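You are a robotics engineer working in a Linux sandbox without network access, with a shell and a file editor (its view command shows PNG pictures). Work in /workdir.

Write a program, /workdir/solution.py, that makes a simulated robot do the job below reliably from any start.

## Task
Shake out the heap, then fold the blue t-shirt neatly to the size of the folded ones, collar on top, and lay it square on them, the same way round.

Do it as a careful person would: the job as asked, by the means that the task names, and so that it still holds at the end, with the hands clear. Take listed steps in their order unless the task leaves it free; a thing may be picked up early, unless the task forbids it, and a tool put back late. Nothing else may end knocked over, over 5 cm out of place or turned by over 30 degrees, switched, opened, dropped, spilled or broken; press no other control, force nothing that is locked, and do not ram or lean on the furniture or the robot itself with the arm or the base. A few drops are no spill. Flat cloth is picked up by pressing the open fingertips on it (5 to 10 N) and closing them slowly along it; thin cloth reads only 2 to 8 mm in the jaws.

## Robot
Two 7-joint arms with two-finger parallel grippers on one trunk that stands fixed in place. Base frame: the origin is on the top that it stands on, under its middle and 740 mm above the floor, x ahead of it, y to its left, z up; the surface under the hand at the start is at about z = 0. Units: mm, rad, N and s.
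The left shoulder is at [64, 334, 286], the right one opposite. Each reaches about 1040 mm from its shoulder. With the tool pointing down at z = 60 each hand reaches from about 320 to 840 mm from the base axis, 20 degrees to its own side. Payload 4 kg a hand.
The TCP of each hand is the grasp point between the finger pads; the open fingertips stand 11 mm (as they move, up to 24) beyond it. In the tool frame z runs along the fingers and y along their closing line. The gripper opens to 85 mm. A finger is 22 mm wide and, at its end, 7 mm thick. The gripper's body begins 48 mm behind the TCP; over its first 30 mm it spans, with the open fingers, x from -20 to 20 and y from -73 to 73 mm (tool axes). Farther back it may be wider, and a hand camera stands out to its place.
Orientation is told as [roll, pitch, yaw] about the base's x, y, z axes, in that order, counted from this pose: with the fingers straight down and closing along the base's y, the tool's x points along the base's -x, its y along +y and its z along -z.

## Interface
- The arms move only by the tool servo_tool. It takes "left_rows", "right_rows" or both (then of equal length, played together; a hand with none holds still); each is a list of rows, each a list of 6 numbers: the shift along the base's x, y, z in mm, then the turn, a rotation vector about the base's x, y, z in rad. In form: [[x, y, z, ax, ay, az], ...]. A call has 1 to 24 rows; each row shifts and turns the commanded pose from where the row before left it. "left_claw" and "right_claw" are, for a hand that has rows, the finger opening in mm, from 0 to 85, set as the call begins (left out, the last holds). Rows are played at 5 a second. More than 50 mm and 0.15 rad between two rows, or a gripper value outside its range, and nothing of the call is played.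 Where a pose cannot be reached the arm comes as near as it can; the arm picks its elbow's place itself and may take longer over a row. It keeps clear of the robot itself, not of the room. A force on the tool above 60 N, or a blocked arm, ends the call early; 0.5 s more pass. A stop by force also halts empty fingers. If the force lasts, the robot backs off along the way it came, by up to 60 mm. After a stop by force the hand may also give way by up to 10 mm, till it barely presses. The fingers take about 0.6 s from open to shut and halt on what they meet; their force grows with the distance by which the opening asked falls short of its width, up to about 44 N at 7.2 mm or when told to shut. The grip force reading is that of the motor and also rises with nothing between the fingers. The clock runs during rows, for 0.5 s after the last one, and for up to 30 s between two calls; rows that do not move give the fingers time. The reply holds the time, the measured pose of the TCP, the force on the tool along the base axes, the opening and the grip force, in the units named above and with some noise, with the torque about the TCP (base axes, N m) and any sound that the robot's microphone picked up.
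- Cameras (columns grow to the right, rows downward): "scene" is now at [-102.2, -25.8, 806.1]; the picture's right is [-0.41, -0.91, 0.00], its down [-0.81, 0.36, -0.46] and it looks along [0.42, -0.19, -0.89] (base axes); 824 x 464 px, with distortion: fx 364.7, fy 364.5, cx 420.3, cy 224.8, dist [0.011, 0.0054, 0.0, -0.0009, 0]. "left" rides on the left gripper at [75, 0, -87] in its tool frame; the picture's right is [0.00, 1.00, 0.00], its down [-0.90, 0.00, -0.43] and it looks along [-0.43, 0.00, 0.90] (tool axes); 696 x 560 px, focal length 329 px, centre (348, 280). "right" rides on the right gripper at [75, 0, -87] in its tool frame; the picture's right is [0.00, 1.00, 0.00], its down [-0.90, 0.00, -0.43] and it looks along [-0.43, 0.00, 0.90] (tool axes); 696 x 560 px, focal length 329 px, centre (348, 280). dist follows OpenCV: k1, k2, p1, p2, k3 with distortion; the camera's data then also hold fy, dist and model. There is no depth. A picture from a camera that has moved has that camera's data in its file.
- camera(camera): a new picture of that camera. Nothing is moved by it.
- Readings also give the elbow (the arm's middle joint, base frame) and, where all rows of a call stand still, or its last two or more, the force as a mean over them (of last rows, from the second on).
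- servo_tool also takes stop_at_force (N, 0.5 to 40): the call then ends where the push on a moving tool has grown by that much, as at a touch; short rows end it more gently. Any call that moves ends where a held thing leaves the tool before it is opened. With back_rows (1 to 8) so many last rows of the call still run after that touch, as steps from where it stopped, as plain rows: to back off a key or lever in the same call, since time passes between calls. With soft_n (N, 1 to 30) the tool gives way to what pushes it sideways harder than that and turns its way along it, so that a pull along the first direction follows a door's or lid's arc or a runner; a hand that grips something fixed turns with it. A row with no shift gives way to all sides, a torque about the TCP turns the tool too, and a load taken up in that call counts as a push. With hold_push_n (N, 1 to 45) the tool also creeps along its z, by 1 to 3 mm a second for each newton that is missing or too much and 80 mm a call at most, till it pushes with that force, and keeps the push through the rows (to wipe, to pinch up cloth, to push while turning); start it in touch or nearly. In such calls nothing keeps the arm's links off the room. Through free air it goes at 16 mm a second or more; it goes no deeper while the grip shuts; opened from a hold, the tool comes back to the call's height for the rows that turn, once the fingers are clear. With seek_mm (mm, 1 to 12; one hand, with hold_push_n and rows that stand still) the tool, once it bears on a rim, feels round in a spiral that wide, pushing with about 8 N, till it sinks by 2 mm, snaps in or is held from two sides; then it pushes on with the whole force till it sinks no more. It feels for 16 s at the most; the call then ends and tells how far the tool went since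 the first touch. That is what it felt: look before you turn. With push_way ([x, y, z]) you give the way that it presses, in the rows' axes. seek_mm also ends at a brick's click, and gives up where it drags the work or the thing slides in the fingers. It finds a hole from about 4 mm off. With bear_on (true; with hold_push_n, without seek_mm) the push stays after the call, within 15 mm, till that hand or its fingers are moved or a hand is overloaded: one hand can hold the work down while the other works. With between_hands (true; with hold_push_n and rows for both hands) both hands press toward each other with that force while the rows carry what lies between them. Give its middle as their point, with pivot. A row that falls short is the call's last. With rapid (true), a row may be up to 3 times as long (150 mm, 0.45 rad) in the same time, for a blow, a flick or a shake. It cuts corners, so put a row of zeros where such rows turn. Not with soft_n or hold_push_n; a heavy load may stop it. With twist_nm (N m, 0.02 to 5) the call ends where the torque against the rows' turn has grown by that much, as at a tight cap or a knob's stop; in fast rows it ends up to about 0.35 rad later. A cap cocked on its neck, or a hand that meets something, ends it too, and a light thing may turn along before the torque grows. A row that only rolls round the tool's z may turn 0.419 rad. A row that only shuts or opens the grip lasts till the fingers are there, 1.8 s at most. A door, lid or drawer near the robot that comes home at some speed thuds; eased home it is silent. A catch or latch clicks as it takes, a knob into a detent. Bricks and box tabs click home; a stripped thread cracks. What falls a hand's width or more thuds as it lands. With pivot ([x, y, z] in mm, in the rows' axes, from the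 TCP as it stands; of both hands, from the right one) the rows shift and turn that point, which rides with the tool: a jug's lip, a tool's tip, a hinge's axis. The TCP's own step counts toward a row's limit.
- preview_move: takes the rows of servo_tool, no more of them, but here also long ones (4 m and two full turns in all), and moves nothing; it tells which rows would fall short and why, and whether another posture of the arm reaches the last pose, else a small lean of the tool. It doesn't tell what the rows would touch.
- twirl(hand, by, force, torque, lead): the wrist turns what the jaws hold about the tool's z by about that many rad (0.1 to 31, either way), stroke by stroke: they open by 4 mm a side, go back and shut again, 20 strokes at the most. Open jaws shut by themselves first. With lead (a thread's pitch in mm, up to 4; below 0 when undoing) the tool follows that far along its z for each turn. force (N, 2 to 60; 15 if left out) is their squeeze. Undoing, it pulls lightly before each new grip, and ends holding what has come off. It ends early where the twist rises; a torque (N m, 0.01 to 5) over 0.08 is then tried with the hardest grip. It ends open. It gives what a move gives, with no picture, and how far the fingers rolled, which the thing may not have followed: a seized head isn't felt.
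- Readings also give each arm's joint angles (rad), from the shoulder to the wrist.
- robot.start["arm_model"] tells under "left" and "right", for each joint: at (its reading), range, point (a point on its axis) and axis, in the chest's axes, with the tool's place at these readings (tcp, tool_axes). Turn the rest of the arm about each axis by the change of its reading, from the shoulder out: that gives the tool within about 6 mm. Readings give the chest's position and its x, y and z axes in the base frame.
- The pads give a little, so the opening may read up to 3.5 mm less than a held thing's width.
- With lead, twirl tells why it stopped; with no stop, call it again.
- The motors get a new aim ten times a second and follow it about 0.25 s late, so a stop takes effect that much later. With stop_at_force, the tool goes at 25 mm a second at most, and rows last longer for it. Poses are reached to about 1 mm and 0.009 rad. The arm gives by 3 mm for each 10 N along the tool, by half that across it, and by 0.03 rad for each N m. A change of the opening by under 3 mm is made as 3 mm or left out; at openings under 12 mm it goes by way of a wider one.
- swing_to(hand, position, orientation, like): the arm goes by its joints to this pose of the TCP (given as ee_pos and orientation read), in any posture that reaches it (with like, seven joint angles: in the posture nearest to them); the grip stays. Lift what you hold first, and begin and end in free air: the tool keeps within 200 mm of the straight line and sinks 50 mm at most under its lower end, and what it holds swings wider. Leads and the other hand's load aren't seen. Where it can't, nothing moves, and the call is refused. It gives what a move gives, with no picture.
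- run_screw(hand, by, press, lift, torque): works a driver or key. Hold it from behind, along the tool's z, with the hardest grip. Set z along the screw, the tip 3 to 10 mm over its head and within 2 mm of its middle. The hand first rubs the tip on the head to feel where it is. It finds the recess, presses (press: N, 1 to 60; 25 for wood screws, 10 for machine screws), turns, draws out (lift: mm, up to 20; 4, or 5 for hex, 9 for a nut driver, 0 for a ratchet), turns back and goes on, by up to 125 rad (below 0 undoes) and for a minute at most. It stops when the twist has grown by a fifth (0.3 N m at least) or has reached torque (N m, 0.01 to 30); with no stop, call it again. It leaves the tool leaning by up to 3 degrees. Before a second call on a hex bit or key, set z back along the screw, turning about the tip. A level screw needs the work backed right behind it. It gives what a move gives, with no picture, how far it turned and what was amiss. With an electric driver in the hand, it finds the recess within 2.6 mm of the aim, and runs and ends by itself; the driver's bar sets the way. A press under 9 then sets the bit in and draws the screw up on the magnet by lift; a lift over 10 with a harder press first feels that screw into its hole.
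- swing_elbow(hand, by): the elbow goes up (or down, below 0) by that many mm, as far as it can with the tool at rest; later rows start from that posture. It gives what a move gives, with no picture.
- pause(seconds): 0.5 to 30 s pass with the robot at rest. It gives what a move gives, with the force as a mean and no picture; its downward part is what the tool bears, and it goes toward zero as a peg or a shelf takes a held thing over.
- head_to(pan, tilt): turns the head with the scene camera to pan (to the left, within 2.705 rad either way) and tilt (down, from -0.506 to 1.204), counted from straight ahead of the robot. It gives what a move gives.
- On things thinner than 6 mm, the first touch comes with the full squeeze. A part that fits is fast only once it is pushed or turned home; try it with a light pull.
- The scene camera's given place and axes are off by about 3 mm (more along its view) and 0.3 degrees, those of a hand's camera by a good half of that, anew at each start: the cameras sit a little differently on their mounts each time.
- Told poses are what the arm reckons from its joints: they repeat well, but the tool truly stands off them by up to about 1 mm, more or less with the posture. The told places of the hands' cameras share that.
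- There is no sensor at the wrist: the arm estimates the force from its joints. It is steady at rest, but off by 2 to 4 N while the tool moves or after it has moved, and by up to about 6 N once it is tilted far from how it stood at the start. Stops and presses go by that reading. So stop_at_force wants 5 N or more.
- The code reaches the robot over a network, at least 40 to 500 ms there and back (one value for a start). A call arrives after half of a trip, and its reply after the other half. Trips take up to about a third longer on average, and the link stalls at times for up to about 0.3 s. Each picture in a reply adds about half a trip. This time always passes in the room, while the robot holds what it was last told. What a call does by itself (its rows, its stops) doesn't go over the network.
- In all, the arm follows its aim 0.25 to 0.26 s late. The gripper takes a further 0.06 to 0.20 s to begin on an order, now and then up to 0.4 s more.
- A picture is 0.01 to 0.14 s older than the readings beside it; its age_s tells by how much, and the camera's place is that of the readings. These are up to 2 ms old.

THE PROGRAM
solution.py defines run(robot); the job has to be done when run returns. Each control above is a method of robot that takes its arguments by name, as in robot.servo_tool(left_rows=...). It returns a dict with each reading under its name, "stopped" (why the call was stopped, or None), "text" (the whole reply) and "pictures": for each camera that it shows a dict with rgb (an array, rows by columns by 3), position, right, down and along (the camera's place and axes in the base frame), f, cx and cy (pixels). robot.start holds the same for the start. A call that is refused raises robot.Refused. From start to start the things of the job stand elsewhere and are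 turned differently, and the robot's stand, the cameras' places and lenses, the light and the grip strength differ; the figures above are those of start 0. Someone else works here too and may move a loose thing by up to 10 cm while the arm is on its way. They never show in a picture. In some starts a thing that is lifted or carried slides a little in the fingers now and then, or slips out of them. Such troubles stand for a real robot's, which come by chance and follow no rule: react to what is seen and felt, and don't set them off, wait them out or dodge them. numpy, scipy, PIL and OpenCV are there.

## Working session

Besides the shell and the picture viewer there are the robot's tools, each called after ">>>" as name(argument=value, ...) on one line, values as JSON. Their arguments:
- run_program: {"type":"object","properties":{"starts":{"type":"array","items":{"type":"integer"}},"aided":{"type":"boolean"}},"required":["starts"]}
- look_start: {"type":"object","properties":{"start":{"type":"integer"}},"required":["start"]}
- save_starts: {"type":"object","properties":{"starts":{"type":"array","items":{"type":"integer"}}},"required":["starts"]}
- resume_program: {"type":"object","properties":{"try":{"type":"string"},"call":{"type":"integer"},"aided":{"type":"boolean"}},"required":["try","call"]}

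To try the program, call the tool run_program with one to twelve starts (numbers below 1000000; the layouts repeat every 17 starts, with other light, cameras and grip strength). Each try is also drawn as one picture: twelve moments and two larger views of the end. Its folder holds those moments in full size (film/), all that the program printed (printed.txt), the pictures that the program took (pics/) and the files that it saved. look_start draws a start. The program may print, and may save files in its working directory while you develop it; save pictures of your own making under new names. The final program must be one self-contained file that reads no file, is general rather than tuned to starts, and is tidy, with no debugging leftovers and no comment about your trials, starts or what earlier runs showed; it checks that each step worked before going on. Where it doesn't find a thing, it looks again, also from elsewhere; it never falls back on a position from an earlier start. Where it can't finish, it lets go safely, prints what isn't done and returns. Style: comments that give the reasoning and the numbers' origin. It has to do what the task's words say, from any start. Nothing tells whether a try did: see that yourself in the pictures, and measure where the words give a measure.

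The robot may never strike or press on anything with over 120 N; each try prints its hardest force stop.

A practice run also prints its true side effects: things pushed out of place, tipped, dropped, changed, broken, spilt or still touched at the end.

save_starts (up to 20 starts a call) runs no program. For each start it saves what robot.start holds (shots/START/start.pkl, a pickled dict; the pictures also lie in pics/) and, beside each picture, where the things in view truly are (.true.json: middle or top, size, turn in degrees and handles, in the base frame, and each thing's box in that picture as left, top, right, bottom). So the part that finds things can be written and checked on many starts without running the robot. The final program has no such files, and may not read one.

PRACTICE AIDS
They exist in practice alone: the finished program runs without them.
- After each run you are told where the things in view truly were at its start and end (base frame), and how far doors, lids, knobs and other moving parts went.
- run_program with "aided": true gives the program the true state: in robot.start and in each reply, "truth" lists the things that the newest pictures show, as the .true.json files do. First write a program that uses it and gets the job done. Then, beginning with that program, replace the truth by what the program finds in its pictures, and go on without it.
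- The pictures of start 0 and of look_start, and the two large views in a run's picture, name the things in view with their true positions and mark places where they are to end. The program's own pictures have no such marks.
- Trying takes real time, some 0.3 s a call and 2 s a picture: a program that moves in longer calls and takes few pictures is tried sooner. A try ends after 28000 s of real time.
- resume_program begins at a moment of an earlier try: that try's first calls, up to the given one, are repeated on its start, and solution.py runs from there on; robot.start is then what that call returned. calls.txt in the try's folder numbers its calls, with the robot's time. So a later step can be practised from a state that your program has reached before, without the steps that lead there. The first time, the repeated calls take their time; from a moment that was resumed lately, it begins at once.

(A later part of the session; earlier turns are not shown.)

```bash
cd /workdir && ls && ls src dev && wc -l src/*.py && cat dev/stages.txt dev/var.py dev/tail.py dev/build.py
```

```text
dev
pics
runs
shots
solution.py
src
start0
dev:
b.sh
base.py
build.py
crop.py
e1.py
e2.py
e3.py
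e4.py
e5.py
e6.py
e7.py
e8.py
e9.py
fake.py
geo.py
kin.py
load.py
pick.py
show.py
src_v1
src_v2
stages.txt
tail.py
top.py
var.py
x1.py
x2.py
x3.py
x4.py
x5.py
x6.py
xlib.py

src:
a_core.py
b_shape.py
c_job.py
  326 src/a_core.py
   85 src/b_shape.py
  381 src/c_job.py
  792 total
survey pick_heap take_lowest hand_over lay_diagonal take_sleeve hold_side lay_side pull_straight turn_over take_near_side fold_side fold_half transfer
def VARIANT(job):
    import numpy as np
    p=np.array(job.robot.start['left_ee_pos']); s=min(POSES,key=lambda k:np.abs(POSES[k]-p).sum()); print('start',s)
    return s not in (1,9,13)
POSES= {0: [456.8, -53.1, 369.2], 1: [456.4, -59.2, 369.3], 2: [459.8, -2.4, 369.2], 3: [452.3, -82.1, 328.2], 4: [369.0, -73.9, 328.9], 5: [541.0, -48.8, 296.4], 6: [453.8, -74.2, 368.7], 7: [458.7, -21.8, 369.1], 8: [460.1, -6.6, 369.2], 9: [452.0, -84.3, 259.3], 10: [457.9, -44.3, 369.3], 11: [451.7, -86.1, 300.6], 12: [458.6, -33.5, 368.8], 13: [460.0, -13.7, 364.0], 14: [453.3, -75.5, 362.2], 15: [454.1, -72.7, 369.2], 16: [459.4, -16.5, 368.5]}

# ---------------- development wrapper ----------------
import time as _time, pickle as _pickle, base64 as _b64, traceback as _tb, zlib as _zlib
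_LOG=open('log.txt','w',buffering=1); _print=print; _T0=_time.time()
np.set_printoptions(precision=1,suppress=True,linewidth=200)
def print(*a): _print(*a,file=_LOG)
class Proxy:
    def __init__(s,r,n0): s._r=r; s.start=r.start; s.Refused=r.Refused; s.n=n0; s.truth=None; s.last=r.start; s.stage=''
    def __getattr__(s,name):
        f=getattr(s._r,name)
        def call(**kw):
            s.n+=1
            try: rep=f(**kw)
            except s.Refused as e:
                print('#%d'%s.n,name,'REFUSED',e); raise
            if 'left_ee_pos' in rep: s.last=rep
            nrows=max([len(v) for k,v in kw.items() if k.endswith('_rows')]+[0])
            print('#%d'%s.n,name,'t',rep.get('time_s'),'real %.0f'%(_time.time()-_T0),{k:(v if not isinstance(v,list) else np.round(v,2).tolist()) for k,v in kw.items() if not k.endswith('_rows')},nrows,'STOP %s'%rep['stopped'] if rep.get('stopped') else '')
            for h in('left','right'):
                if h+'_ee_pos' in rep and (h+'_rows' in kw or kw.get('hand')==h): print('     ',h[0],rep[h+'_ee_pos'],'F',rep.get(h+'_mean force') or rep[h+'_ft_force'],'op',rep[h+'_opening'],rep[h+'_grip_force'],np.round(rep[h+'_joint angles'],1).tolist())
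            for l in rep['text'].split('\n'):
                if not l.startswith(('left_','right_','chest','head','time_s','truth','taken','left joints','right joints')) and l.strip(): print('      >>',l[:260])
            for t in rep.get('truth') or []:
                if t['name']=='blue t-shirt':
                    s.truth=t
                    if name=='camera': print('      truth',t['own_corners'],t['neck'],t['lies_open'],t['top_z'])
            for c,p in (rep.get('pictures') or {}).items():
                _pickle.dump(dict(p,truth=s.truth,alltruth=rep.get('truth'),tag=s.stage,hands={h:(s.last[h+'_ee_pos'],s.last[h+'_orientation']) for h in('left','right')}),open('p%03d_%s.pkl'%(s.n,c),'wb'))
            return rep
        return call
def _pack(x): return ('AXES',x.origin,x.angle) if isinstance(x,Axes) else x
def _unpack(x): return Axes(*x[1:]) if isinstance(x,tuple) and isinstance(x[0],str) and x[0]=='AXES' else x
def _state(job):
    return dict(job={k:_pack(v) for k,v in job.__dict__.items() if k not in('robot','arms','eyes')},hue=job.eyes.table_hue,head=job.eyes.head,holding=job.arms.holding,aim=job.arms.aim)
def _wrap(name):
    f=getattr(Job,name)
    def g(self,*a,**k):
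        r=self.robot; print('== %s @%d'%(name,r.n),[x for x in a if isinstance(x,(str,float,int))]); old=r.stage; r.stage=name
        try: open('s%03d_%s.st'%(r.n,name),'wb').write(_zlib.compress(_pickle.dumps(dict(_state(self),args=[('AXES',x.origin,x.angle) if isinstance(x,Axes) else x for x in a],kw=k))))
        except Exception as e: print('no state',e)
        try: return f(self,*a,**k)
        finally: r.stage=old
    setattr(Job,name,g)
for _n in STAGES:
    if hasattr(Job,_n): _wrap(_n)
_run=run
def run(robot):
    global START
    r=Proxy(robot,0); job=None
    try:
        if not STATES and 'experiment' not in globals(): _run(r)
        else:
            st={}
            if STATES:
                first=robot.start
                if 'left_ee_pos' not in first: first=r.pause(seconds=0.5)
                r.start=r.last=dict(first,**MODEL)
                def miss(s):
                    aim=_pickle.loads(_zlib.decompress(_b64.b64decode(s[3])))['aim']
                    return abs(s[0]-first['time_s'])+sum(np.abs(aim[h][0]-first[h+'_ee_pos']).sum() for h in HANDS)/10
                t,n,START,blob=min(STATES,key=miss); r.n+=n; print('resumed',t,n,START,first['time_s'])
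                st=_pickle.loads(_zlib.decompress(_b64.b64decode(blob)))
            job=Job(r)
            if st: job.__dict__.update({k:_unpack(v) for k,v in st['job'].items()}); job.eyes.table_hue=st['hue']; job.eyes.head=st['head']; job.arms.holding=st['holding']; job.arms.aim=st['aim']
            experiment(job,*[Axes(*x[1:]) if isinstance(x,tuple) and x[0]=='AXES' else x for x in st.get('args',())])
    except Exception:
        print(_tb.format_exc()); _print(_tb.format_exc()[-300:])
    if job is not None: open('s%03d_end.st'%r.n,'wb').write(_zlib.compress(_pickle.dumps(dict(_state(job),args=(),kw={}))))
    _print('calls',r.n,'t',r.last.get('time_s'),'real %.0f'%(_time.time()-_T0))
import sys,glob,base64,re,os
# build.py [experiment.py] [state.st ...]
src=''.join(open(f).read() for f in sorted(glob.glob('/workdir/src/*.py')))
exp=''; states=[]
for a in sys.argv[1:]:
    if a.endswith('.py'): exp+=open(a).read()
    if a.endswith('.st'):
        n=int(os.path.basename(a)[1:].split('_')[0]); t=0; d=os.path.dirname(a)
        for l in open(d+'/log.txt'):
            m=re.match(r'#(\d+) \w+ t ([\d.]+)',l)
            if m and int(m[1])<=n: t=float(m[2])
        states.append((t,n,int(d.split('start')[1]),base64.b64encode(open(a,'rb').read()).decode())); print(a,t,n)
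stages=open('/workdir/dev/stages.txt').read().split()
import pickle
st=pickle.load(open('/workdir/shots/0/start.pkl','rb'))
out=src+'\n'+exp+'\nSTAGES=%r\nSTATES=%r\nMODEL=%r\n'%(stages,states,{k:st[k] for k in('arm_model','chest position')})+open('/workdir/dev/tail.py').read()
open('/workdir/solution.py','w').write(out); compile(out,'s','exec'); print('built')
```

```bash
cd /workdir && for f in src/*.py; do echo "#### $f"; done; cat src/0*.py src/1*.py 2>/dev/null | head -700
```

```text
#### src/a_core.py
#### src/b_shape.py
#### src/c_job.py
```

```bash
cd /workdir && cat src/a_core.py src/b_shape.py
```

```text
import cv2
import numpy as np
from scipy import ndimage, optimize
from scipy.spatial.transform import Rotation

HANDS = ('left', 'right')
OTHER = {'left': 'right', 'right': 'left'}
SIDE = {'left': 1.0, 'right': -1.0}
UP = np.array([0.0, 0.0, 1.0])
LEVEL_TOOL = np.diag([-1.0, 1.0, -1.0])
ELBOW_UP = [-0.5, 0.5, -0.5, 1.5, -0.3, 1.3, 1.6]
EMPTY = 0.6
TIP = 24.0
HAND_CAMERA = np.array([75.0, 0.0, -87.0 - TIP])


class Trouble(Exception):
    """A step did not work; the shirt has to be put down and looked at again."""


def unit(v):
    v = np.asarray(v, float)
    return v / np.linalg.norm(v)


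def at(xy, z):
    return np.array([xy[0], xy[1], z], float)


def frame(fingers, camera):
    z = unit(fingers)
    x = unit(np.asarray(camera, float) - z * np.dot(camera, z))
    return np.stack([x, np.cross(z, x), z], 1)


def heading(angle):
    return np.array([np.cos(angle), np.sin(angle)])


def bearing(way):
    return np.degrees(np.arctan2(way[1], way[0]))


def downward(azimuth, tilt=0.0):
    """Fingers down, camera on the side of azimuth, wrist leaning away from that side (degrees)."""
    side = at(heading(np.radians(azimuth)), 0)
    return frame(np.sin(np.radians(tilt)) * side - np.cos(np.radians(tilt)) * UP, side)


def inward(hand, tilt, ahead=0.0):
    """Camera toward the other arm; the wrist leans outward by tilt and away from the robot by ahead (degrees)."""
    lean = np.tan(np.radians([ahead, SIDE[hand] * tilt]))
    return frame(-at(lean, 1), [0, -SIDE[hand], 0])


def between(a, b):
    return np.r_[b[0] - a[0], Rotation.from_matrix(b[1] @ a[1].T).as_rotvec()]


def tcp(pose):
    return pose[0] - TIP * pose[1][:, 2], pose[1]


def subdivide(paths, step, turn=0.13):
    """Cuts the hands' paths into equally many rows. A pose without an orientation keeps the one before."""
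    lines = {hand: path[:1] for hand, path in paths.items()}
    for poses in list(zip(*paths.values()))[1:]:
        legs = {}
        for hand, (p, r) in zip(paths, poses):
            legs[hand] = between(lines[hand][-1], (np.asarray(p, float), lines[hand][-1][1] if r is None else r))
        count = max(max(np.linalg.norm(d[:3]) / step, np.linalg.norm(d[3:]) / turn) for d in legs.values())
        count = max(1, int(np.ceil(count)))
        for hand, leg in legs.items():
            p, r = lines[hand][-1]
            lines[hand] += [(p + k * leg[:3], Rotation.from_rotvec(k * leg[3:]).as_matrix() @ r)
                            for k in np.arange(1, count + 1) / count]
    return lines


def lean_table():
    angle, around = np.meshgrid(np.radians(np.arange(0, 80, 1.5)), np.radians(np.arange(0, 360, 15)), indexing='ij')
    return Rotation.from_rotvec((angle[..., None] * np.dstack([np.cos(around), np.sin(around), 0 * around])).reshape(-1, 3))


LEANS = lean_table().as_matrix()


class Arms:
    def __init__(self, robot):
        self.robot = robot
        self.last = robot.start
        self.aim = {h: self.pose(h) for h in HANDS}
        self.holding = set()
        model = robot.start['arm_model']
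        self.shoulder = {h: np.add(model[h]['point'][1], robot.start['chest position']) for h in HANDS}
        chain = model['left']['point'][1::2] + [model['left']['tcp']]
        self.links = np.linalg.norm(np.diff(chain, axis=0), axis=1) + [0, 0, TIP]

    def pose(self, hand):
        turn = Rotation.from_euler('xyz', self.last[hand + '_orientation']).as_matrix() @ LEVEL_TOOL
        return self.last[hand + '_ee_pos'] + TIP * turn[:, 2], turn

    def place(self, hand):
        return self.pose(hand)[0]

    def has_cloth(self, hand):
        return self.last[hand + '_opening'] > EMPTY

    def check_hold(self):
        for hand in self.holding:
            if not self.has_cloth(hand):
                raise Trouble(f'the cloth left the {hand} hand')

    def reachable(self, hand, place, turns):
        """The first of these orientations in which the arm gets to the place with its elbow up."""
        upper, fore, tool = self.links
        fingers = turns[:, :, 2]
        line = place - tool * fingers - self.shoulder[hand]
        reach = np.linalg.norm(line, axis=1, keepdims=True)
        along = line / reach
        up = UP - along * along[:, 2:]
        up /= np.linalg.norm(up, axis=1, keepdims=True)
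        part = (reach ** 2 + upper ** 2 - fore ** 2) / (2 * reach)
        forearm = (line - part * along - np.sqrt(np.maximum(upper ** 2 - part ** 2, 0)) * up) / fore
        fits = (reach[:, 0] > 295) & (reach[:, 0] < 705) & ((forearm * fingers).sum(1) > np.cos(1.92))
        if not fits.any():
            raise Trouble(f'{place.round()} is out of the {hand} arm\'s reach')
        return turns[np.argmax(fits)]

    def commanded(self, hand):
        (p, r), (q, s) = self.pose(hand), self.aim[hand]
        near = np.linalg.norm(p - q) < 5 and Rotation.from_matrix(r @ s.T).magnitude() < 0.03
        return (q, s) if near else (p, r)

    def move(self, paths, claw=None, step=45.0, slack=15.0, **options):
        poses = subdivide({h: [self.commanded(h)] + path for h, path in paths.items()}, step)
        poses = {h: line[:1] + [(p, self.reachable(h, p, r @ LEANS)) for p, r in line[1:]] for h, line in poses.items()}
        poses = subdivide(poses, step + 1, 0.148)
        if claw is not None:
            options.update({hand + '_claw': claw for hand in paths})
        for first in range(0, len(next(iter(poses.values()))) - 1, 24):
            parts = {h: line[first:first + 25] for h, line in poses.items()}
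            rows = {h + '_rows': [between(tcp(a), tcp(b)).tolist() for a, b in zip(part, part[1:])]
                    for h, part in parts.items()}
            self.last = self.robot.servo_tool(**rows, **options)
            self.aim.update({h: part[-1] for h, part in parts.items()})
            if self.last['stopped']:
                raise Trouble(f'a move was stopped: {self.last["stopped"]}')
            self.check_hold()
            for hand in paths:
                if np.linalg.norm(self.place(hand) - self.aim[hand][0]) > slack:
                    raise Trouble(f'the {hand} hand fell short of {self.aim[hand][0].round()}')

    def go(self, hand, place, turn=None, **options):
        self.move({hand: [(place, turn)]}, **options)

    def still(self, hands, count, claw=None, **options):
        options.update({hand + '_rows': [[0.0] * 6] * count for hand in hands})
        if claw is not None:
            options.update({hand + '_claw': claw for hand in hands})
        self.last = self.robot.servo_tool(**options)

    def close(self, hand):
        self.still([hand], 1, claw=0)
        if self.has_cloth(hand):
            self.holding.add(hand)
        return hand in self.holding

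    def open(self, hands, claw):
        self.holding -= set(hands)
        self.still(hands, 1, claw=claw)

    def upright(self, hand, spot, azimuth, lean):
        """How to stand over a spot with both fingertips level and the camera about at azimuth (degrees)."""
        options = sorted(((yaw, tilt) for yaw in range(-90, 91, 15) for tilt in range(-45, 46, 3)),
                         key=lambda o: abs(o[0]) + abs(o[1] - lean))
        turns = np.array([downward(azimuth + yaw, tilt) for yaw, tilt in options])
        return self.reachable(hand, at(spot, 3), turns)

    def pinch(self, spots, middle, lean=9, stack=0):
        """Takes flat cloth at hand: (place, azimuth of the camera). After a miss it tries nearer to middle."""
        spots = dict(spots)
        for claw, push in ((32, 6), (40, 8), (48, 10)):
            turns = {h: self.upright(h, p, azimuth, lean) for h, (p, azimuth) in spots.items()}
            low = {h: stack + 3 + 11 * abs(turn[2, 0]) for h, turn in turns.items()}
            self.move({h: [(at(p, low[h] + z), turns[h]) for z in (80, 32, 14, 0)] for h, (p, _) in spots.items()}, claw=claw)
            self.still(spots, 3, hold_push_n=push, push_way=[0, 0, -1])
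            self.still(spots, 3, claw=0, hold_push_n=push, push_way=[0, 0, -1])
            self.holding |= {h for h in spots if self.has_cloth(h)}
            spots = {h: (p + 7 * unit(middle - p), azimuth) for h, (p, azimuth) in spots.items() if h not in self.holding}
            if not spots:
                return
            self.move({h: [(self.place(h) + 60 * UP, None)] for h in spots})
        raise Trouble('the cloth could not be pinched')

    def wait(self, seconds):
        self.last = self.robot.pause(seconds=seconds)
        self.check_hold()

    def swing(self, hand, place, turn):
        turn = self.reachable(hand, place, turn @ LEANS)
        angles = Rotation.from_matrix(turn @ LEVEL_TOOL).as_euler('xyz')
        self.last = self.robot.swing_to(hand=hand, position=tcp((place, turn))[0].tolist(),
                                        orientation=angles.tolist(), like=ELBOW_UP)
        self.aim[hand] = (np.asarray(place, float), turn)


def disc(radius):
    return cv2.getStructuringElement(cv2.MORPH_ELLIPSE, (2 * radius + 1, 2 * radius + 1))


def opened(mask, radius):
    return cv2.morphologyEx(mask.astype(np.uint8), cv2.MORPH_OPEN, disc(radius)) > 0


def closed(mask, radius):
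    return cv2.morphologyEx(mask.astype(np.uint8), cv2.MORPH_CLOSE, disc(radius)) > 0


def blobs(mask, least):
    labels, count = ndimage.label(mask)
    sizes = np.bincount(labels.ravel())[1:]
    return [labels == k + 1 for k in np.argsort(-sizes) if sizes[k] >= least]


SHIRT_STEP = np.array([0.18, 0.355])
CELL = 2.0
CORNER = np.array([-60.0, -640.0])
PLAN = CORNER + CELL * np.moveaxis(np.mgrid[0:400, 0:720], 0, -1)
X, Y = PLAN[..., 0], PLAN[..., 1]


def lookup(plan, points, outside=0.0):
    cells = np.moveaxis((np.asarray(points) - CORNER) / CELL, -1, 0)
    return ndimage.map_coordinates(plan.astype(np.float32), cells, order=1, cval=outside)


def grown(mask, mm):
    return ndimage.distance_transform_edt(~mask) * CELL <= mm


class View:
    def __init__(self, picture, table_hue=None):
        self.picture = picture
        self.origin = np.array(picture['position'], float)
        self.axes = np.array([picture['right'], picture['down'], picture['along']], float)
        light = np.log(cv2.GaussianBlur(picture['rgb'].astype(np.float32), (0, 0), 1.0) + 4)
        self.light = light.mean(2)
        self.hue = np.stack([light[..., 1] - light[..., 0], light[..., 2] - light[..., 1]], -1)
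        if table_hue is not None:
            self.shade(table_hue)

    def shade(self, table_hue):
        green, blue = np.moveaxis(self.hue - table_hue.astype(np.float32), -1, 0)
        self.blue = np.minimum(green + blue - SHIRT_STEP.sum() / 2, np.minimum(green + 0.04, blue - 0.1) * 2)
        self.table = (np.abs(green) < 0.11) & (np.abs(blue) < 0.12)

    def pixels(self, points):
        p = self.picture
        x, y, depth = np.moveaxis((points - self.origin) @ self.axes.T, -1, 0)
        x, y = x / np.maximum(depth, 1.0), y / np.maximum(depth, 1.0)
        if p.get('dist') is not None:
            k1, k2, p1, p2, k3 = p['dist']
            r = np.minimum(x * x + y * y, 4.0)
            x, y = x * k + 2 * p1 * x * y + p2 * (r + 2 * x * x), y * k + p1 * (r + 2 * y * y) + 2 * p2 * x * y
        u = np.where(depth > 1, p['cx'] + p['f'] * x, -1e4)
        return u, p['cy'] + p.get('fy', p['f']) * y, depth

    def sample(self, image, points, outside):
        u, v, _ = self.pixels(points)
        return ndimage.map_coordinates(image.astype(np.float32), [v, u], order=1, cval=outside)

    def plan(self, image, z=0.0, outside=0.0):
        return self.sample(image, np.dstack([PLAN, np.full(X.shape, z)]), outside)

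    def cloth(self):
        return ndimage.binary_fill_holes(closed(opened(self.blue > 0, 1), 2))

    def hanging(self):
        """The cloth that comes into the picture from above."""
        cloth = self.cloth()
        top = np.zeros_like(cloth)
        top[:3] = cloth[:3]
        return ndimage.binary_propagation(top, mask=cloth)

    def off(self, mask, points):
        gap = self.sample(ndimage.distance_transform_edt(~mask), points, 1e3)
        return gap * self.pixels(points)[2] / self.picture['f']

    def printed(self):
        """The print: whatever is ringed by the shirt's blue and is lighter than it."""
        cloth = self.cloth()
        if not cloth.any():
            return cloth
        return cloth & (self.blue < -0.05) & (self.light > np.median(self.light[cloth]) + 0.15)


class Eyes:
    def __init__(self, robot):
        self.robot = robot
        self.table_hue = {}
        self.head = None

    def look(self, camera):
        return View(self.robot.camera(camera=camera)['pictures'][camera], self.table_hue.get(camera))

    def scene(self, pan, tilt):
        if self.head != (pan, tilt):
            self.robot.head_to(pan=pan, tilt=tilt)
            self.head = (pan, tilt)
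        return self.look('scene')

    def calibrate(self, camera, view, table):
        u, v, _ = view.pixels(np.c_[PLAN[table], np.zeros(table.sum())])
        rows, columns = view.light.shape
        free = rows if camera == 'scene' else 0.55 * rows
        seen = (u >= 0) & (u < columns) & (v >= 0) & (v < free)
        hues = view.hue[v[seen].astype(int), u[seen].astype(int)]
        hue = np.median(hues, 0)
        for _ in range(3):
            hue = np.median(hues[np.abs(hues - hue).max(1) < 0.12], 0)
        self.table_hue[camera] = hue
        view.shade(hue)


# Half of the flat shirt's outline: across from the middle, and down from the collar's corners.
OUTLINE = np.array([[0, 15], [30, 12], [57, 0], [155, 49], [215, 88], [272, 134], [209, 225], [168, 205],
                    [163, 478], [0, 478]], float)
LENGTH = OUTLINE[-1, 1]
SLEEVE_GRIP = np.array([196.0, 92.0])


def box_of(mask):
    (x, y), (a, b), angle = cv2.minAreaRect(PLAN[mask].astype(np.float32))
    return np.array([x, y]), np.array([a, b]), np.radians(angle)


def area(mask):
    return mask.sum() * CELL ** 2


def depth_in(mask):
    """Signed distance from the mask's edge in mm, above zero inside."""
    inside, outside = ndimage.distance_transform_edt(mask), ndimage.distance_transform_edt(~mask)
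    return CELL * np.where(mask, inside - 0.5, 0.5 - outside)


def corner(mask, way, inset):
    """A point on the mask, inset from its edge, as far as it gets in the direction way."""
    points = PLAN[depth_in(mask) >= inset]
    if not len(points):
        raise Trouble('no cloth where a corner should be')
    reach = points @ unit(way)
    return points[reach > reach.max() - 2].mean(0)


class Axes:
    """A shirt's own frame on the table: u across it, v from the collar to the hem."""

    def __init__(self, origin, angle):
        self.origin, self.angle = np.asarray(origin, float), angle
        self.u, self.v = heading(angle), heading(angle - np.pi / 2)

    def out(self, points):
        return self.origin + np.asarray(points, float) @ np.array([self.u, self.v])

    def into(self, points):
        return (np.asarray(points, float) - self.origin) @ np.array([self.u, self.v]).T


def along_line(corners, step=6.0):
    parts = [np.linspace(a, b, max(2, int(np.linalg.norm(b - a) / step)), endpoint=False)
             for a, b in zip(corners[:-1], corners[1:])]
    return np.concatenate(parts)


def top_edge(side):
    """The outline from one shoulder over the collar and round the sleeve on that side (1 or -1) of u."""
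    return along_line(np.concatenate([[[-105, 24]], OUTLINE[2:0:-1] * [-1, 1], OUTLINE[:7]]) * [side, 1])


COLLAR_EDGE = along_line(np.concatenate([[[-140, 42]], OUTLINE[2:0:-1] * [-1, 1], OUTLINE[:3], [[95, 19]]]), 3.0)
NEAR_EDGE = along_line(np.array([[-167, 250], [-163, LENGTH], [60, LENGTH]]))


def fit_edge(mask, points, angles, necks):
    """Lays points of the outline along the mask's edge. Gives their frame and how far each one misses it."""
    depth = depth_in(mask)
    inner = points + 12 * (np.array([0, 150]) - points) / np.linalg.norm([0, 150] - points, axis=1, keepdims=True)
    necks = PLAN[::2, ::2][((np.abs(depth) < 5) & necks)[::2, ::2]]
    if not len(necks):
        raise Trouble('the collar is not seen')
    found = []
    for angle in np.radians(angles):
        turned = Axes([0, 0], angle)
        origins = necks - turned.out(OUTLINE[0])
        miss = np.minimum(np.abs(lookup(depth, origins[:, None] + turned.out(points), -99)), 15).mean(1)
        miss += 15 * (lookup(depth, origins[:, None] + turned.out(inner), -99) < 0).mean(1)
        found.append((miss.min(), *origins[miss.argmin()], 100 * angle))
    rough = np.array(min(found)[1:])

    def placed(shift):
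        return Axes((rough + shift)[:2], (rough + shift)[2] / 100)

    def misses(shift):
        return lookup(depth, placed(shift).out(points), -99)
    shift = optimize.least_squares(misses, np.ones(3), loss='cauchy', f_scale=3, diff_step=0.1).x
    return placed(shift), misses(shift)
```

```bash
cd /workdir && cat src/c_job.py
```

```text
AT_TABLE = (-0.2, 1.05)
AT_HANGING = (-0.15, 0.7)
PARK = {'left': np.array([470.0, 330.0, 330.0]), 'right': np.array([470.0, -480.0, 330.0])}


class Job:
    def __init__(self, robot):
        self.robot = robot
        self.arms = Arms(robot)
        self.eyes = Eyes(robot)

    def park(self, hands=HANDS):
        for hand in hands:
            self.arms.swing(hand, PARK[hand], inward(hand, 20))

    def survey(self):
        self.park()
        view = self.eyes.scene(*AT_TABLE)
        self.eyes.calibrate('scene', view, (X > 50) & (X < 480) & (Y > -350))
        top = blobs(opened(view.plan(view.table) > 0.5, 3), 5000)[0]
        for hand in HANDS:
            self.eyes.calibrate(hand, self.eyes.look(hand), opened(top, 8))
        self.far = np.percentile(np.where(top, X, -1e3).max(0)[top.any(0)], 70)
        self.right = np.percentile(np.where(top, Y, 1e3).min(1)[top.any(1)], 30)
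        things = blobs(self.cloth_plan(view, 25), 2500)
        fill = [t.sum() * CELL ** 2 / box_of(t)[1].prod() for t in things]
        self.pile = things[int(np.argmax(fill))]
        print('table', self.far, self.right, 'fill', np.round(fill, 2), [box_of(t) for t in things])
        self.measure_pile(view)

    def look_down(self, spot):
        turn = inward('left', 10)
        self.arms.go('left', at(spot, 440) - turn @ HAND_CAMERA, turn)
        return self.eyes.look('left')

    def measure_pile(self, scene):
        above, near = self.look_down(box_of(self.pile)[0]), grown(self.pile, 25)
        inner = PLAN[depth_in(self.pile) > 30]

        def likeness(z):
            return np.corrcoef([v.sample(v.hue[..., 1], np.c_[inner, np.full(len(inner), z)], 0) for v in (scene, above)])[0, 1]
        self.height = max(np.arange(10.0, 120), key=likeness)
        top = blobs(self.cloth_plan(above, self.height - 4) & near, 2500)[0]
        middle, sizes, angle = box_of(top)
        printed = PLAN[(above.plan(above.printed(), self.height) > 0.5) & top].mean(0) - middle
        k = max(range(4), key=lambda k: printed @ heading(angle + k * np.pi / 2))
        self.length, self.width = sizes[k % 2] + 8, sizes[1 - k % 2] + 4
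        down = heading(angle + k * np.pi / 2)
        self.goal = Axes(middle - down * (self.length / 2 + 3), np.radians(bearing(down) + 90))
        print('pile', middle, bearing(down), self.width, self.length, self.height, likeness(self.height), printed)

    def cloth_plan(self, view, z):
        blue = opened(view.plan(view.blue, z, -1) > 0, 2)
        return ndimage.binary_fill_holes(closed(blue, 2)) & (Y > self.right - 80) & (X < self.far + 180)

    def shirt_plan(self, view, z=4.0):
        found = blobs(opened(self.cloth_plan(view, z) & ~grown(self.pile, 22), 3), 1000)
        if not found:
            raise Trouble('the shirt is not seen')
        return found[0]

    def pick_heap(self):
        arms, hand = self.arms, 'left'
        turn = frame([0.1, -0.5, -0.85], UP)
        depth = ndimage.distance_transform_edt(self.shirt_plan(self.eyes.scene(*AT_TABLE), 50))
        spot = PLAN[depth > 0.8 * depth.max()].mean(0)
        arms.go(hand, at(spot, 80) - 200 * turn[:, 2], turn, claw=50)
        for z in (80, 45, 15):
            arms.go(hand, at(spot, z), claw=50)
            if arms.close(hand):
                arms.go(hand, at(spot, 250))
                return hand
            arms.open([hand], 50)
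        raise Trouble('the fingers closed on nothing')

    def hang_pose(self, hand, ahead=0.45):
        return np.array([min(400.0, self.far - 120), -40.0, 855.0]), frame([ahead, -0.87 * SIDE[hand], -0.2], UP)

    def shake(self, way):
        rows = [(k * np.r_[way, 0, 0, 0]).tolist() for k in (-1, 0, 1, 0, -1, 0, 1, 0)]
        self.arms.last = self.robot.servo_tool(rapid=True, **{h + '_rows': rows for h in self.arms.holding})
        self.arms.check_hold()

    def lowest_tip(self, views, top):
        points = np.moveaxis(np.mgrid[-170:171:4, -170:171:4, -620:-150:3], 0, -1).reshape(-1, 3) + top
        for view, cloth, margin in views:
            points = points[view.off(cloth, points) < margin]
        if len(points) < 50:
            raise Trouble('the hanging shirt is not seen')
        low = np.sort(points[:, 2])[5]
        lowest = points[points[:, 2] <= low + 3.5]
        seed = lowest[np.argmin(np.linalg.norm(lowest - lowest.mean(0), axis=1))]
        tip = points[(points[:, 2] < low + 10) & (np.linalg.norm(points[:, :2] - seed[:2], axis=1) < 35)]
        print('tip', tip.mean(0).round(), low, 'spread', np.ptp(tip, axis=0), len(tip))
        return at(tip.mean(0), low + 2)

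    def take_lowest(self, holder, depth):
        arms, eyes, free = self.arms, self.eyes, OTHER[holder]
        top, turn = arms.place(holder), frame([-0.3, -SIDE[free], 0.05], UP)
        way, views = turn[:, 2], []

        def look_from(place):
            arms.go(free, place - 62 * UP, turn, claw=85)
            view = eyes.look(free)
            views.insert(0, (view, view.hanging(), 1.5))
        view = eyes.scene(*AT_HANGING)
        sheet = np.moveaxis(np.mgrid[0:1, -100:101:5, -620:-150:4], 0, -1).reshape(-1, 3) + top
        seen = sheet[view.off(view.hanging(), sheet) < 1]
        if len(seen) < 20:
            raise Trouble('the hanging shirt is not seen')
        for ahead in (135, -5):
            look_from(at(top, np.sort(seen[:, 2])[3] + 20) + [ahead, 190 * SIDE[free], 0])
        view = eyes.scene(*AT_HANGING)
        views.append((view, view.cloth(), 8))
        look_from(self.lowest_tip(views, top) - 105 * at(way, 0))
        grasp = self.lowest_tip(views, top) + depth * UP + (TIP + 3) * way
        arms.move({free: [(grasp - 90 * way, turn), (grasp, turn)]}, step=30)
        if not arms.close(free):
            arms.open([free], 85)
            arms.go(free, grasp - 150 * way)
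            return None
        return top[2] - grasp[2]

    def wait_pose(self, hand):
        return at(self.hang_pose(hand)[0], 420) + [100, SIDE[hand] * 290, 0], frame([0.2, -SIDE[hand], 0], UP)

    def hand_over(self, old, length):
        arms, new = self.arms, OTHER[old]
        span = max(0.7 * length, 200) - 40
        level = at(self.hang_pose(new)[0], 620) + [0, SIDE[new] * 0.3 * span, 0]
        aside = level + [0, SIDE[old] * span, -40]
        arms.move({new: [(level, frame([0.2, -SIDE[new], -0.2], UP))],
                   old: [(aside, frame([0.4, -SIDE[old], -0.5], UP))]})
        self.hang_from(new)

    def hang_from(self, holder):
        arms, free = self.arms, OTHER[holder]
        if free in arms.holding:
            arms.open([free], 85)
            place, turn = arms.pose(free)
            arms.go(free, place - 70 * turn[:, 2])
        arms.move({holder: [self.hang_pose(holder)], free: [self.wait_pose(free)]})

    def shake_out(self, holder):
        """Hand over hand to the lowest tip, until two opposite tips are held."""
        misses = 0
        for _ in range(8):
            self.shake([0, 0, 90])
            length = self.take_lowest(holder, 10 + 6 * min(misses, 2))
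            print('length', length)
            if length is None:
                misses += 1
                self.arms.go(holder, *self.hang_pose(holder, (0.45, 1.4, 0.0)[misses % 3]))
            elif length > 440:
                return length
            else:
                self.hand_over(holder, length)
                holder, misses = OTHER[holder], 0
        raise Trouble('the shirt stays tangled')

    def lay_diagonal(self, span):
        arms = self.arms
        left = np.clip(Y[self.pile].min() - 45, self.right + span - 35, self.right + span + 35)

        def both(x, z, tilt, ahead=0):
            return {'left': [([x, left, max(z, 60)], inward('left', tilt, ahead))],
                    'right': [([x, left - span, z], inward('right', tilt, ahead))]}
        arms.move(both(420, 485, 55))
        self.shake([0, 0, 70])
        end = self.far - 85
        start = max(end - 330, 200)
        legs = both(start, 365, 45, 15), both(start + 50, 250, 40), both(end, 20, 35)
        arms.move({h: sum((leg[h] for leg in legs), []) for h in HANDS})
        self.let_go(['left'], 50)
        self.park(['left'])

    def take_sleeve(self):
        """The left hand pinches the laid shirt's free sleeve. Says whether the right one holds the hem."""
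        shirt = self.shirt_plan(self.eyes.scene(*AT_TABLE))
        fits = []
        for side in (1, -1):
            axes, misses = fit_edge(shirt, top_edge(side), 90 + side * np.arange(10, 80, 4), X < self.far)
            fits.append((np.mean(np.abs(misses) < 6), side, axes))
        share, side, axes = max(fits)
        print('diagonal', share, side, axes.origin, np.degrees(axes.angle), area(shirt))
        if share > 0.7:
            spot = axes.out(SLEEVE_GRIP * [side, 1])
            azimuth = bearing(axes.out([215 * side, 88]) - axes.out([155 * side, 49]))
        else:
            spot, azimuth = corner(shirt & (Y > self.right + 6), [-1, 0], 12), -90
        if azimuth > 0:
            self.arms.go('left', at(spot, 250) + [150, 100, 0], downward(10))
        self.arms.pinch({'left': (spot, azimuth)}, PLAN[shirt].mean(0), lean=9 if azimuth < 0 else -9)
        self.arms.go('left', at(spot, 130))
        if azimuth > 0:
            self.arms.go('left', at(spot, 300) + [150, 0, 0], downward(0))
        return share > 0.7 and side < 0 and area(shirt) > 95000

    def hold_side(self, grips):
        """Holds the shirt up by sleeve and hem, and shakes it."""
        rise, span = (grips['left'] - grips['right']) * [1, -1]
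        self.arms.move({h: [(at(self.arms.place(h), 330) * [0, 1, 1] + [400, 0, (h == 'left') * rise], inward(h, 30)),
                            ([400, -335 + (h == 'left') * span, 500 + (h == 'left') * rise], inward(h, 40))] for h in HANDS})
        self.shake([0, 0, 60])
        self.eyes.scene(*AT_HANGING)

    def lay_side(self, grips):
        arms = self.arms
        collar = min(Y[self.pile].min() - 15, self.right + LENGTH + 35)
        nearest = {'left': 85, 'right': 185}
        paths = {}
        for h, (u, v) in grips.items():
            drop = u + OUTLINE[:, 0].max()
            stations = [(95 + s, drop - s) for s in (-30, 20, 90, 200, drop - 16)]
            paths[h] = [([max(x, nearest[h]), collar - v, z], inward(h, 15 + z / 20, z / 20 - 10)) for x, z in stations]
        arms.move(paths)
        return self.laid(np.array([390, collar - 25]))

    def laid(self, neck):
        view = self.eyes.scene(*AT_TABLE)
        shirt = self.shirt_plan(view)
        axes, misses = fit_edge(shirt, np.r_[COLLAR_EDGE, NEAR_EDGE], np.arange(-16, 17, 4), np.linalg.norm(PLAN - neck, axis=2) < 75)
        printed = area((view.plan(view.printed()) > 0.5) & shirt)
        print('laid', axes.origin, np.degrees(axes.angle), 'print', printed, 'collar', np.mean(np.abs(misses[:len(COLLAR_EDGE)]) < 6),
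              'near', misses[len(COLLAR_EDGE):][::5].round(), 'grips', [axes.into(self.arms.place(h)[:2]) for h in HANDS])
        return axes, np.percentile(np.abs(misses[len(COLLAR_EDGE):]), 90), printed > 1500

    def pull_straight(self, axes):
        """Drags the laid shirt out as far as the table allows, and square to it."""
        arms = self.arms
        ends = axes.out([[0, 0], [0, LENGTH]])[:, 0]
        goal = Axes([max(self.far - 22 - self.width / 2, ends.max() + 5), axes.origin[1]], 0)
        arms.move({h: [(at(goal.out(axes.into(arms.place(h)[:2])), 16), None)] for h in HANDS})
        return self.laid(goal.out(OUTLINE[0]))

    def take_near_side(self, axes, lean):
        """Pinches the near sleeve and hem corner; gives where on the shirt the fingertips hold it."""
        shirt = self.shirt_plan(self.eyes.scene(*AT_TABLE)) & (Y > self.right + 4) & (X > 130)
        v = axes.into(PLAN)[..., 1]
        spots = {'left': corner(shirt & (v < 260), -axes.u - 0.3 * axes.v, 11),
                 'right': corner(shirt & (v > 300), -axes.u + axes.v, 12)}
        self.arms.pinch({h: (spots[h], bearing(SIDE[h] * axes.v)) for h in HANDS}, axes.out([0, 300]), lean)
        grips = {h: axes.into(self.arms.place(h)[:2]) * [-1, 1] - [16, 0] for h in HANDS}
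        print('near', grips)
        return grips

    def turn_over(self, axes):
        arms = self.arms
        arms.move({h: [(at(arms.place(h), 60), None), ([self.far - 45, arms.place(h)[1], 50], None)] for h in HANDS})
        self.let_go(HANDS, 50)
        return self.take_near_side(axes, 21)

    def fold_side(self, axes, grips, side):
        """Carries the held sleeve and hem corner over the crease on that side of u."""
        arms, paths = self.arms, {}
        for h, (u, v) in grips.items():
            flap = u - self.width / 2 + TAPER
            start, v = axes.into(arms.place(h)[:2])
            land = side * (u - 2 * flap + 8)
            lean = -np.degrees(np.arcsin(arms.pose(h)[1][1, 2])) * SIDE[h]
            paths[h] = [(at(axes.out([start + k * (land - start), v]), 14 + lift * flap),
                         inward(h, lean, (5 if side > 0 else 35) * k))
                        for k, lift in ((0.2, 0.45), (0.5, 0.7), (0.8, 0.45), (1.0, 0.0))]
        arms.move(paths, step=30)
        self.outline(axes)
        self.let_go(HANDS)

    def outline(self, axes):
        shirt = self.shirt_plan(self.eyes.scene(*AT_TABLE), 8)
        u, v = axes.into(PLAN[shirt]).T
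        rows = np.arange(v.min() + 15, v.max() - 8, 30)
        sides = np.array([(r.min(), r.max()) for r in (u[np.abs(v - k) < 3] for k in rows)])
        print('outline v', v.min().round(), v.max().round(), '\n   near', sides[:, 0].round(), '\n   far ', sides[:, 1].round())
        return shirt, rows, sides

    def let_go(self, hands, claw=28):
        arms = self.arms
        arms.open(hands, claw)
        arms.move({h: [(arms.place(h) - 30 * arms.pose(h)[1][:, 2], None), (arms.place(h) + 130 * UP, None)]
                   for h in hands})

    def strip_axes(self, axes):
        shirt, rows, sides = self.outline(axes)
        slope, offset = np.polyfit(rows[2:], sides[2:].mean(1), 1)
        top = rows[0] - 15
        return shirt, Axes(axes.out([offset + slope * top, top]), axes.angle + np.arctan(slope))

    def end_corners(self, shirt, axes, sign, inset):
        """Spots in the two corners at the end of v that sign names; inset is along u, then along v."""
        u, v = axes.into(PLAN[shirt]).T
        end = (sign * v).max()
        band = u[np.abs(sign * v - end + 45) < 8]
        spots = {}
        for hand, across in (('left', band.min() + inset[0]), ('right', band.max() - inset[0])):
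            edge = min((sign * v)[np.abs(u - across - k) < 3].max() for k in (-10, 10))
            spots[hand] = np.array([across, sign * (edge - inset[1])])
        print('corners', spots)
        return spots

    def fold_half(self, axes, collar_over):
        arms = self.arms
        self.park()
        self.look_down(axes.out([0, 200]))
        shirt, axes = self.strip_axes(axes)
        sign = -1 if collar_over else 1
        spots = self.end_corners(shirt, axes, sign, (20, 12))
        arms.pinch({h: (axes.out(spots[h]), bearing(SIDE[h] * axes.v)) for h in HANDS}, axes.out([0, 240]), 15, 3)
        turns = {h: arms.pose(h)[1] for h in HANDS}
        fold = self.length + 9
        arc = [(0.08, 0.25), (0.25, 0.6), (0.5, 0.85), (0.8, 0.5), (1.0, 0.0)]
        arms.move({h: [(at(axes.out([u, v + k * (2 * (fold - v) + sign * 25)]), 22 + lift * abs(fold - v)), turns[h]) for k, lift in arc]
                   for h, (u, v) in spots.items()})
        self.outline(axes)
        self.let_go(HANDS)
        self.park()
        return axes

    def transfer(self, axes, sign):
        arms, goal = self.arms, self.goal
        self.look_down(axes.out([0, 240 - 120 * sign]))
        shirt = self.outline(axes)[0]
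        spots = self.end_corners(shirt, axes, sign, (28, 12))
        arms.pinch({h: (axes.out(spots[h]), bearing(SIDE[h] * axes.u)) for h in HANDS}, axes.out([0, 240 - 120 * sign]), 27, 5)
        across = (arms.place('right') - arms.place('left')) * [0.5, 0.5, 0]
        turns = {h: arms.pose(h)[1] for h in HANDS}
        hang = self.height + self.length - 15
        first, last = max(-15, (175 - goal.origin[0]) / goal.v[0]), self.length - 15
        turned = np.radians(bearing(-goal.u) - bearing(across))
        lifted = (arms.place('left') + across)[:2] - sign * 60 * axes.v
        stations = [(lifted, 110, 0, 0), (lifted, hang + 30, 0, 0)]
        stations += [(lifted + k * (goal.out([0, 370 - goal.origin[0]]) - lifted), hang + 40, k, 15 * k) for k in (0.25, 0.5, 0.75, 1)]
        stations += [(goal.out([0, first]), hang + 15, 1, 30), (goal.out([0, last]), self.height + 12, 1, 30)]
        paths = {h: [] for h in HANDS}
        for middle, z, k, lean in stations:
            spin = Rotation.from_rotvec(at(goal.u, 0) * np.radians(lean)) * Rotation.from_rotvec(UP * k * turned)
            for h in HANDS:
                paths[h].append((at(middle, z) - SIDE[h] * spin.apply(across) * [1, 1, 0], spin.as_matrix() @ turns[h]))
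        arms.move({h: path[:-2] for h, path in paths.items()})
        self.eyes.scene(0.35, 0.95)
        arms.move({h: path[-2:-1] for h, path in paths.items()}, step=25)
        self.eyes.scene(0.35, 0.95)
        arms.move({h: path[-1:] for h, path in paths.items()}, step=25)
        self.eyes.scene(0.35, 0.95)
        self.let_go(HANDS)
        self.park()
        self.eyes.scene(*AT_TABLE)
        self.look_down(goal.out([0, 120]))

    def open_out(self, holder):
        while self.arms.last['time_s'] < 260:
            self.hang_from(holder)
            self.lay_diagonal(self.shake_out(holder) - 22)
            holder = 'left'
            if not self.take_sleeve():
                continue
            grips = {'left': np.array([180.0, 100.0]), 'right': np.array([140.0, 460.0])}
            for turns in range(5):
                self.hold_side(grips)
                axes, miss, front = self.lay_side(grips)
                if miss > 45:
                    self.hold_side(grips)
                    break
                if turns and not front:
                    axes, miss, front = self.pull_straight(axes)
                    return axes, grips
                grips = self.turn_over(axes)
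        raise Trouble('the shirt would not come round')


TAPER = 6


def run(robot):
    job = Job(robot)
    job.survey()
    axes, grips = job.open_out(job.pick_heap())
    job.fold_side(axes, grips, 1)
    job.outline(axes)
    job.fold_side(axes, job.take_near_side(axes, 9), -1)
    collar_over = VARIANT(job)
    job.transfer(job.fold_half(axes, collar_over), -1 if collar_over else 1)
```

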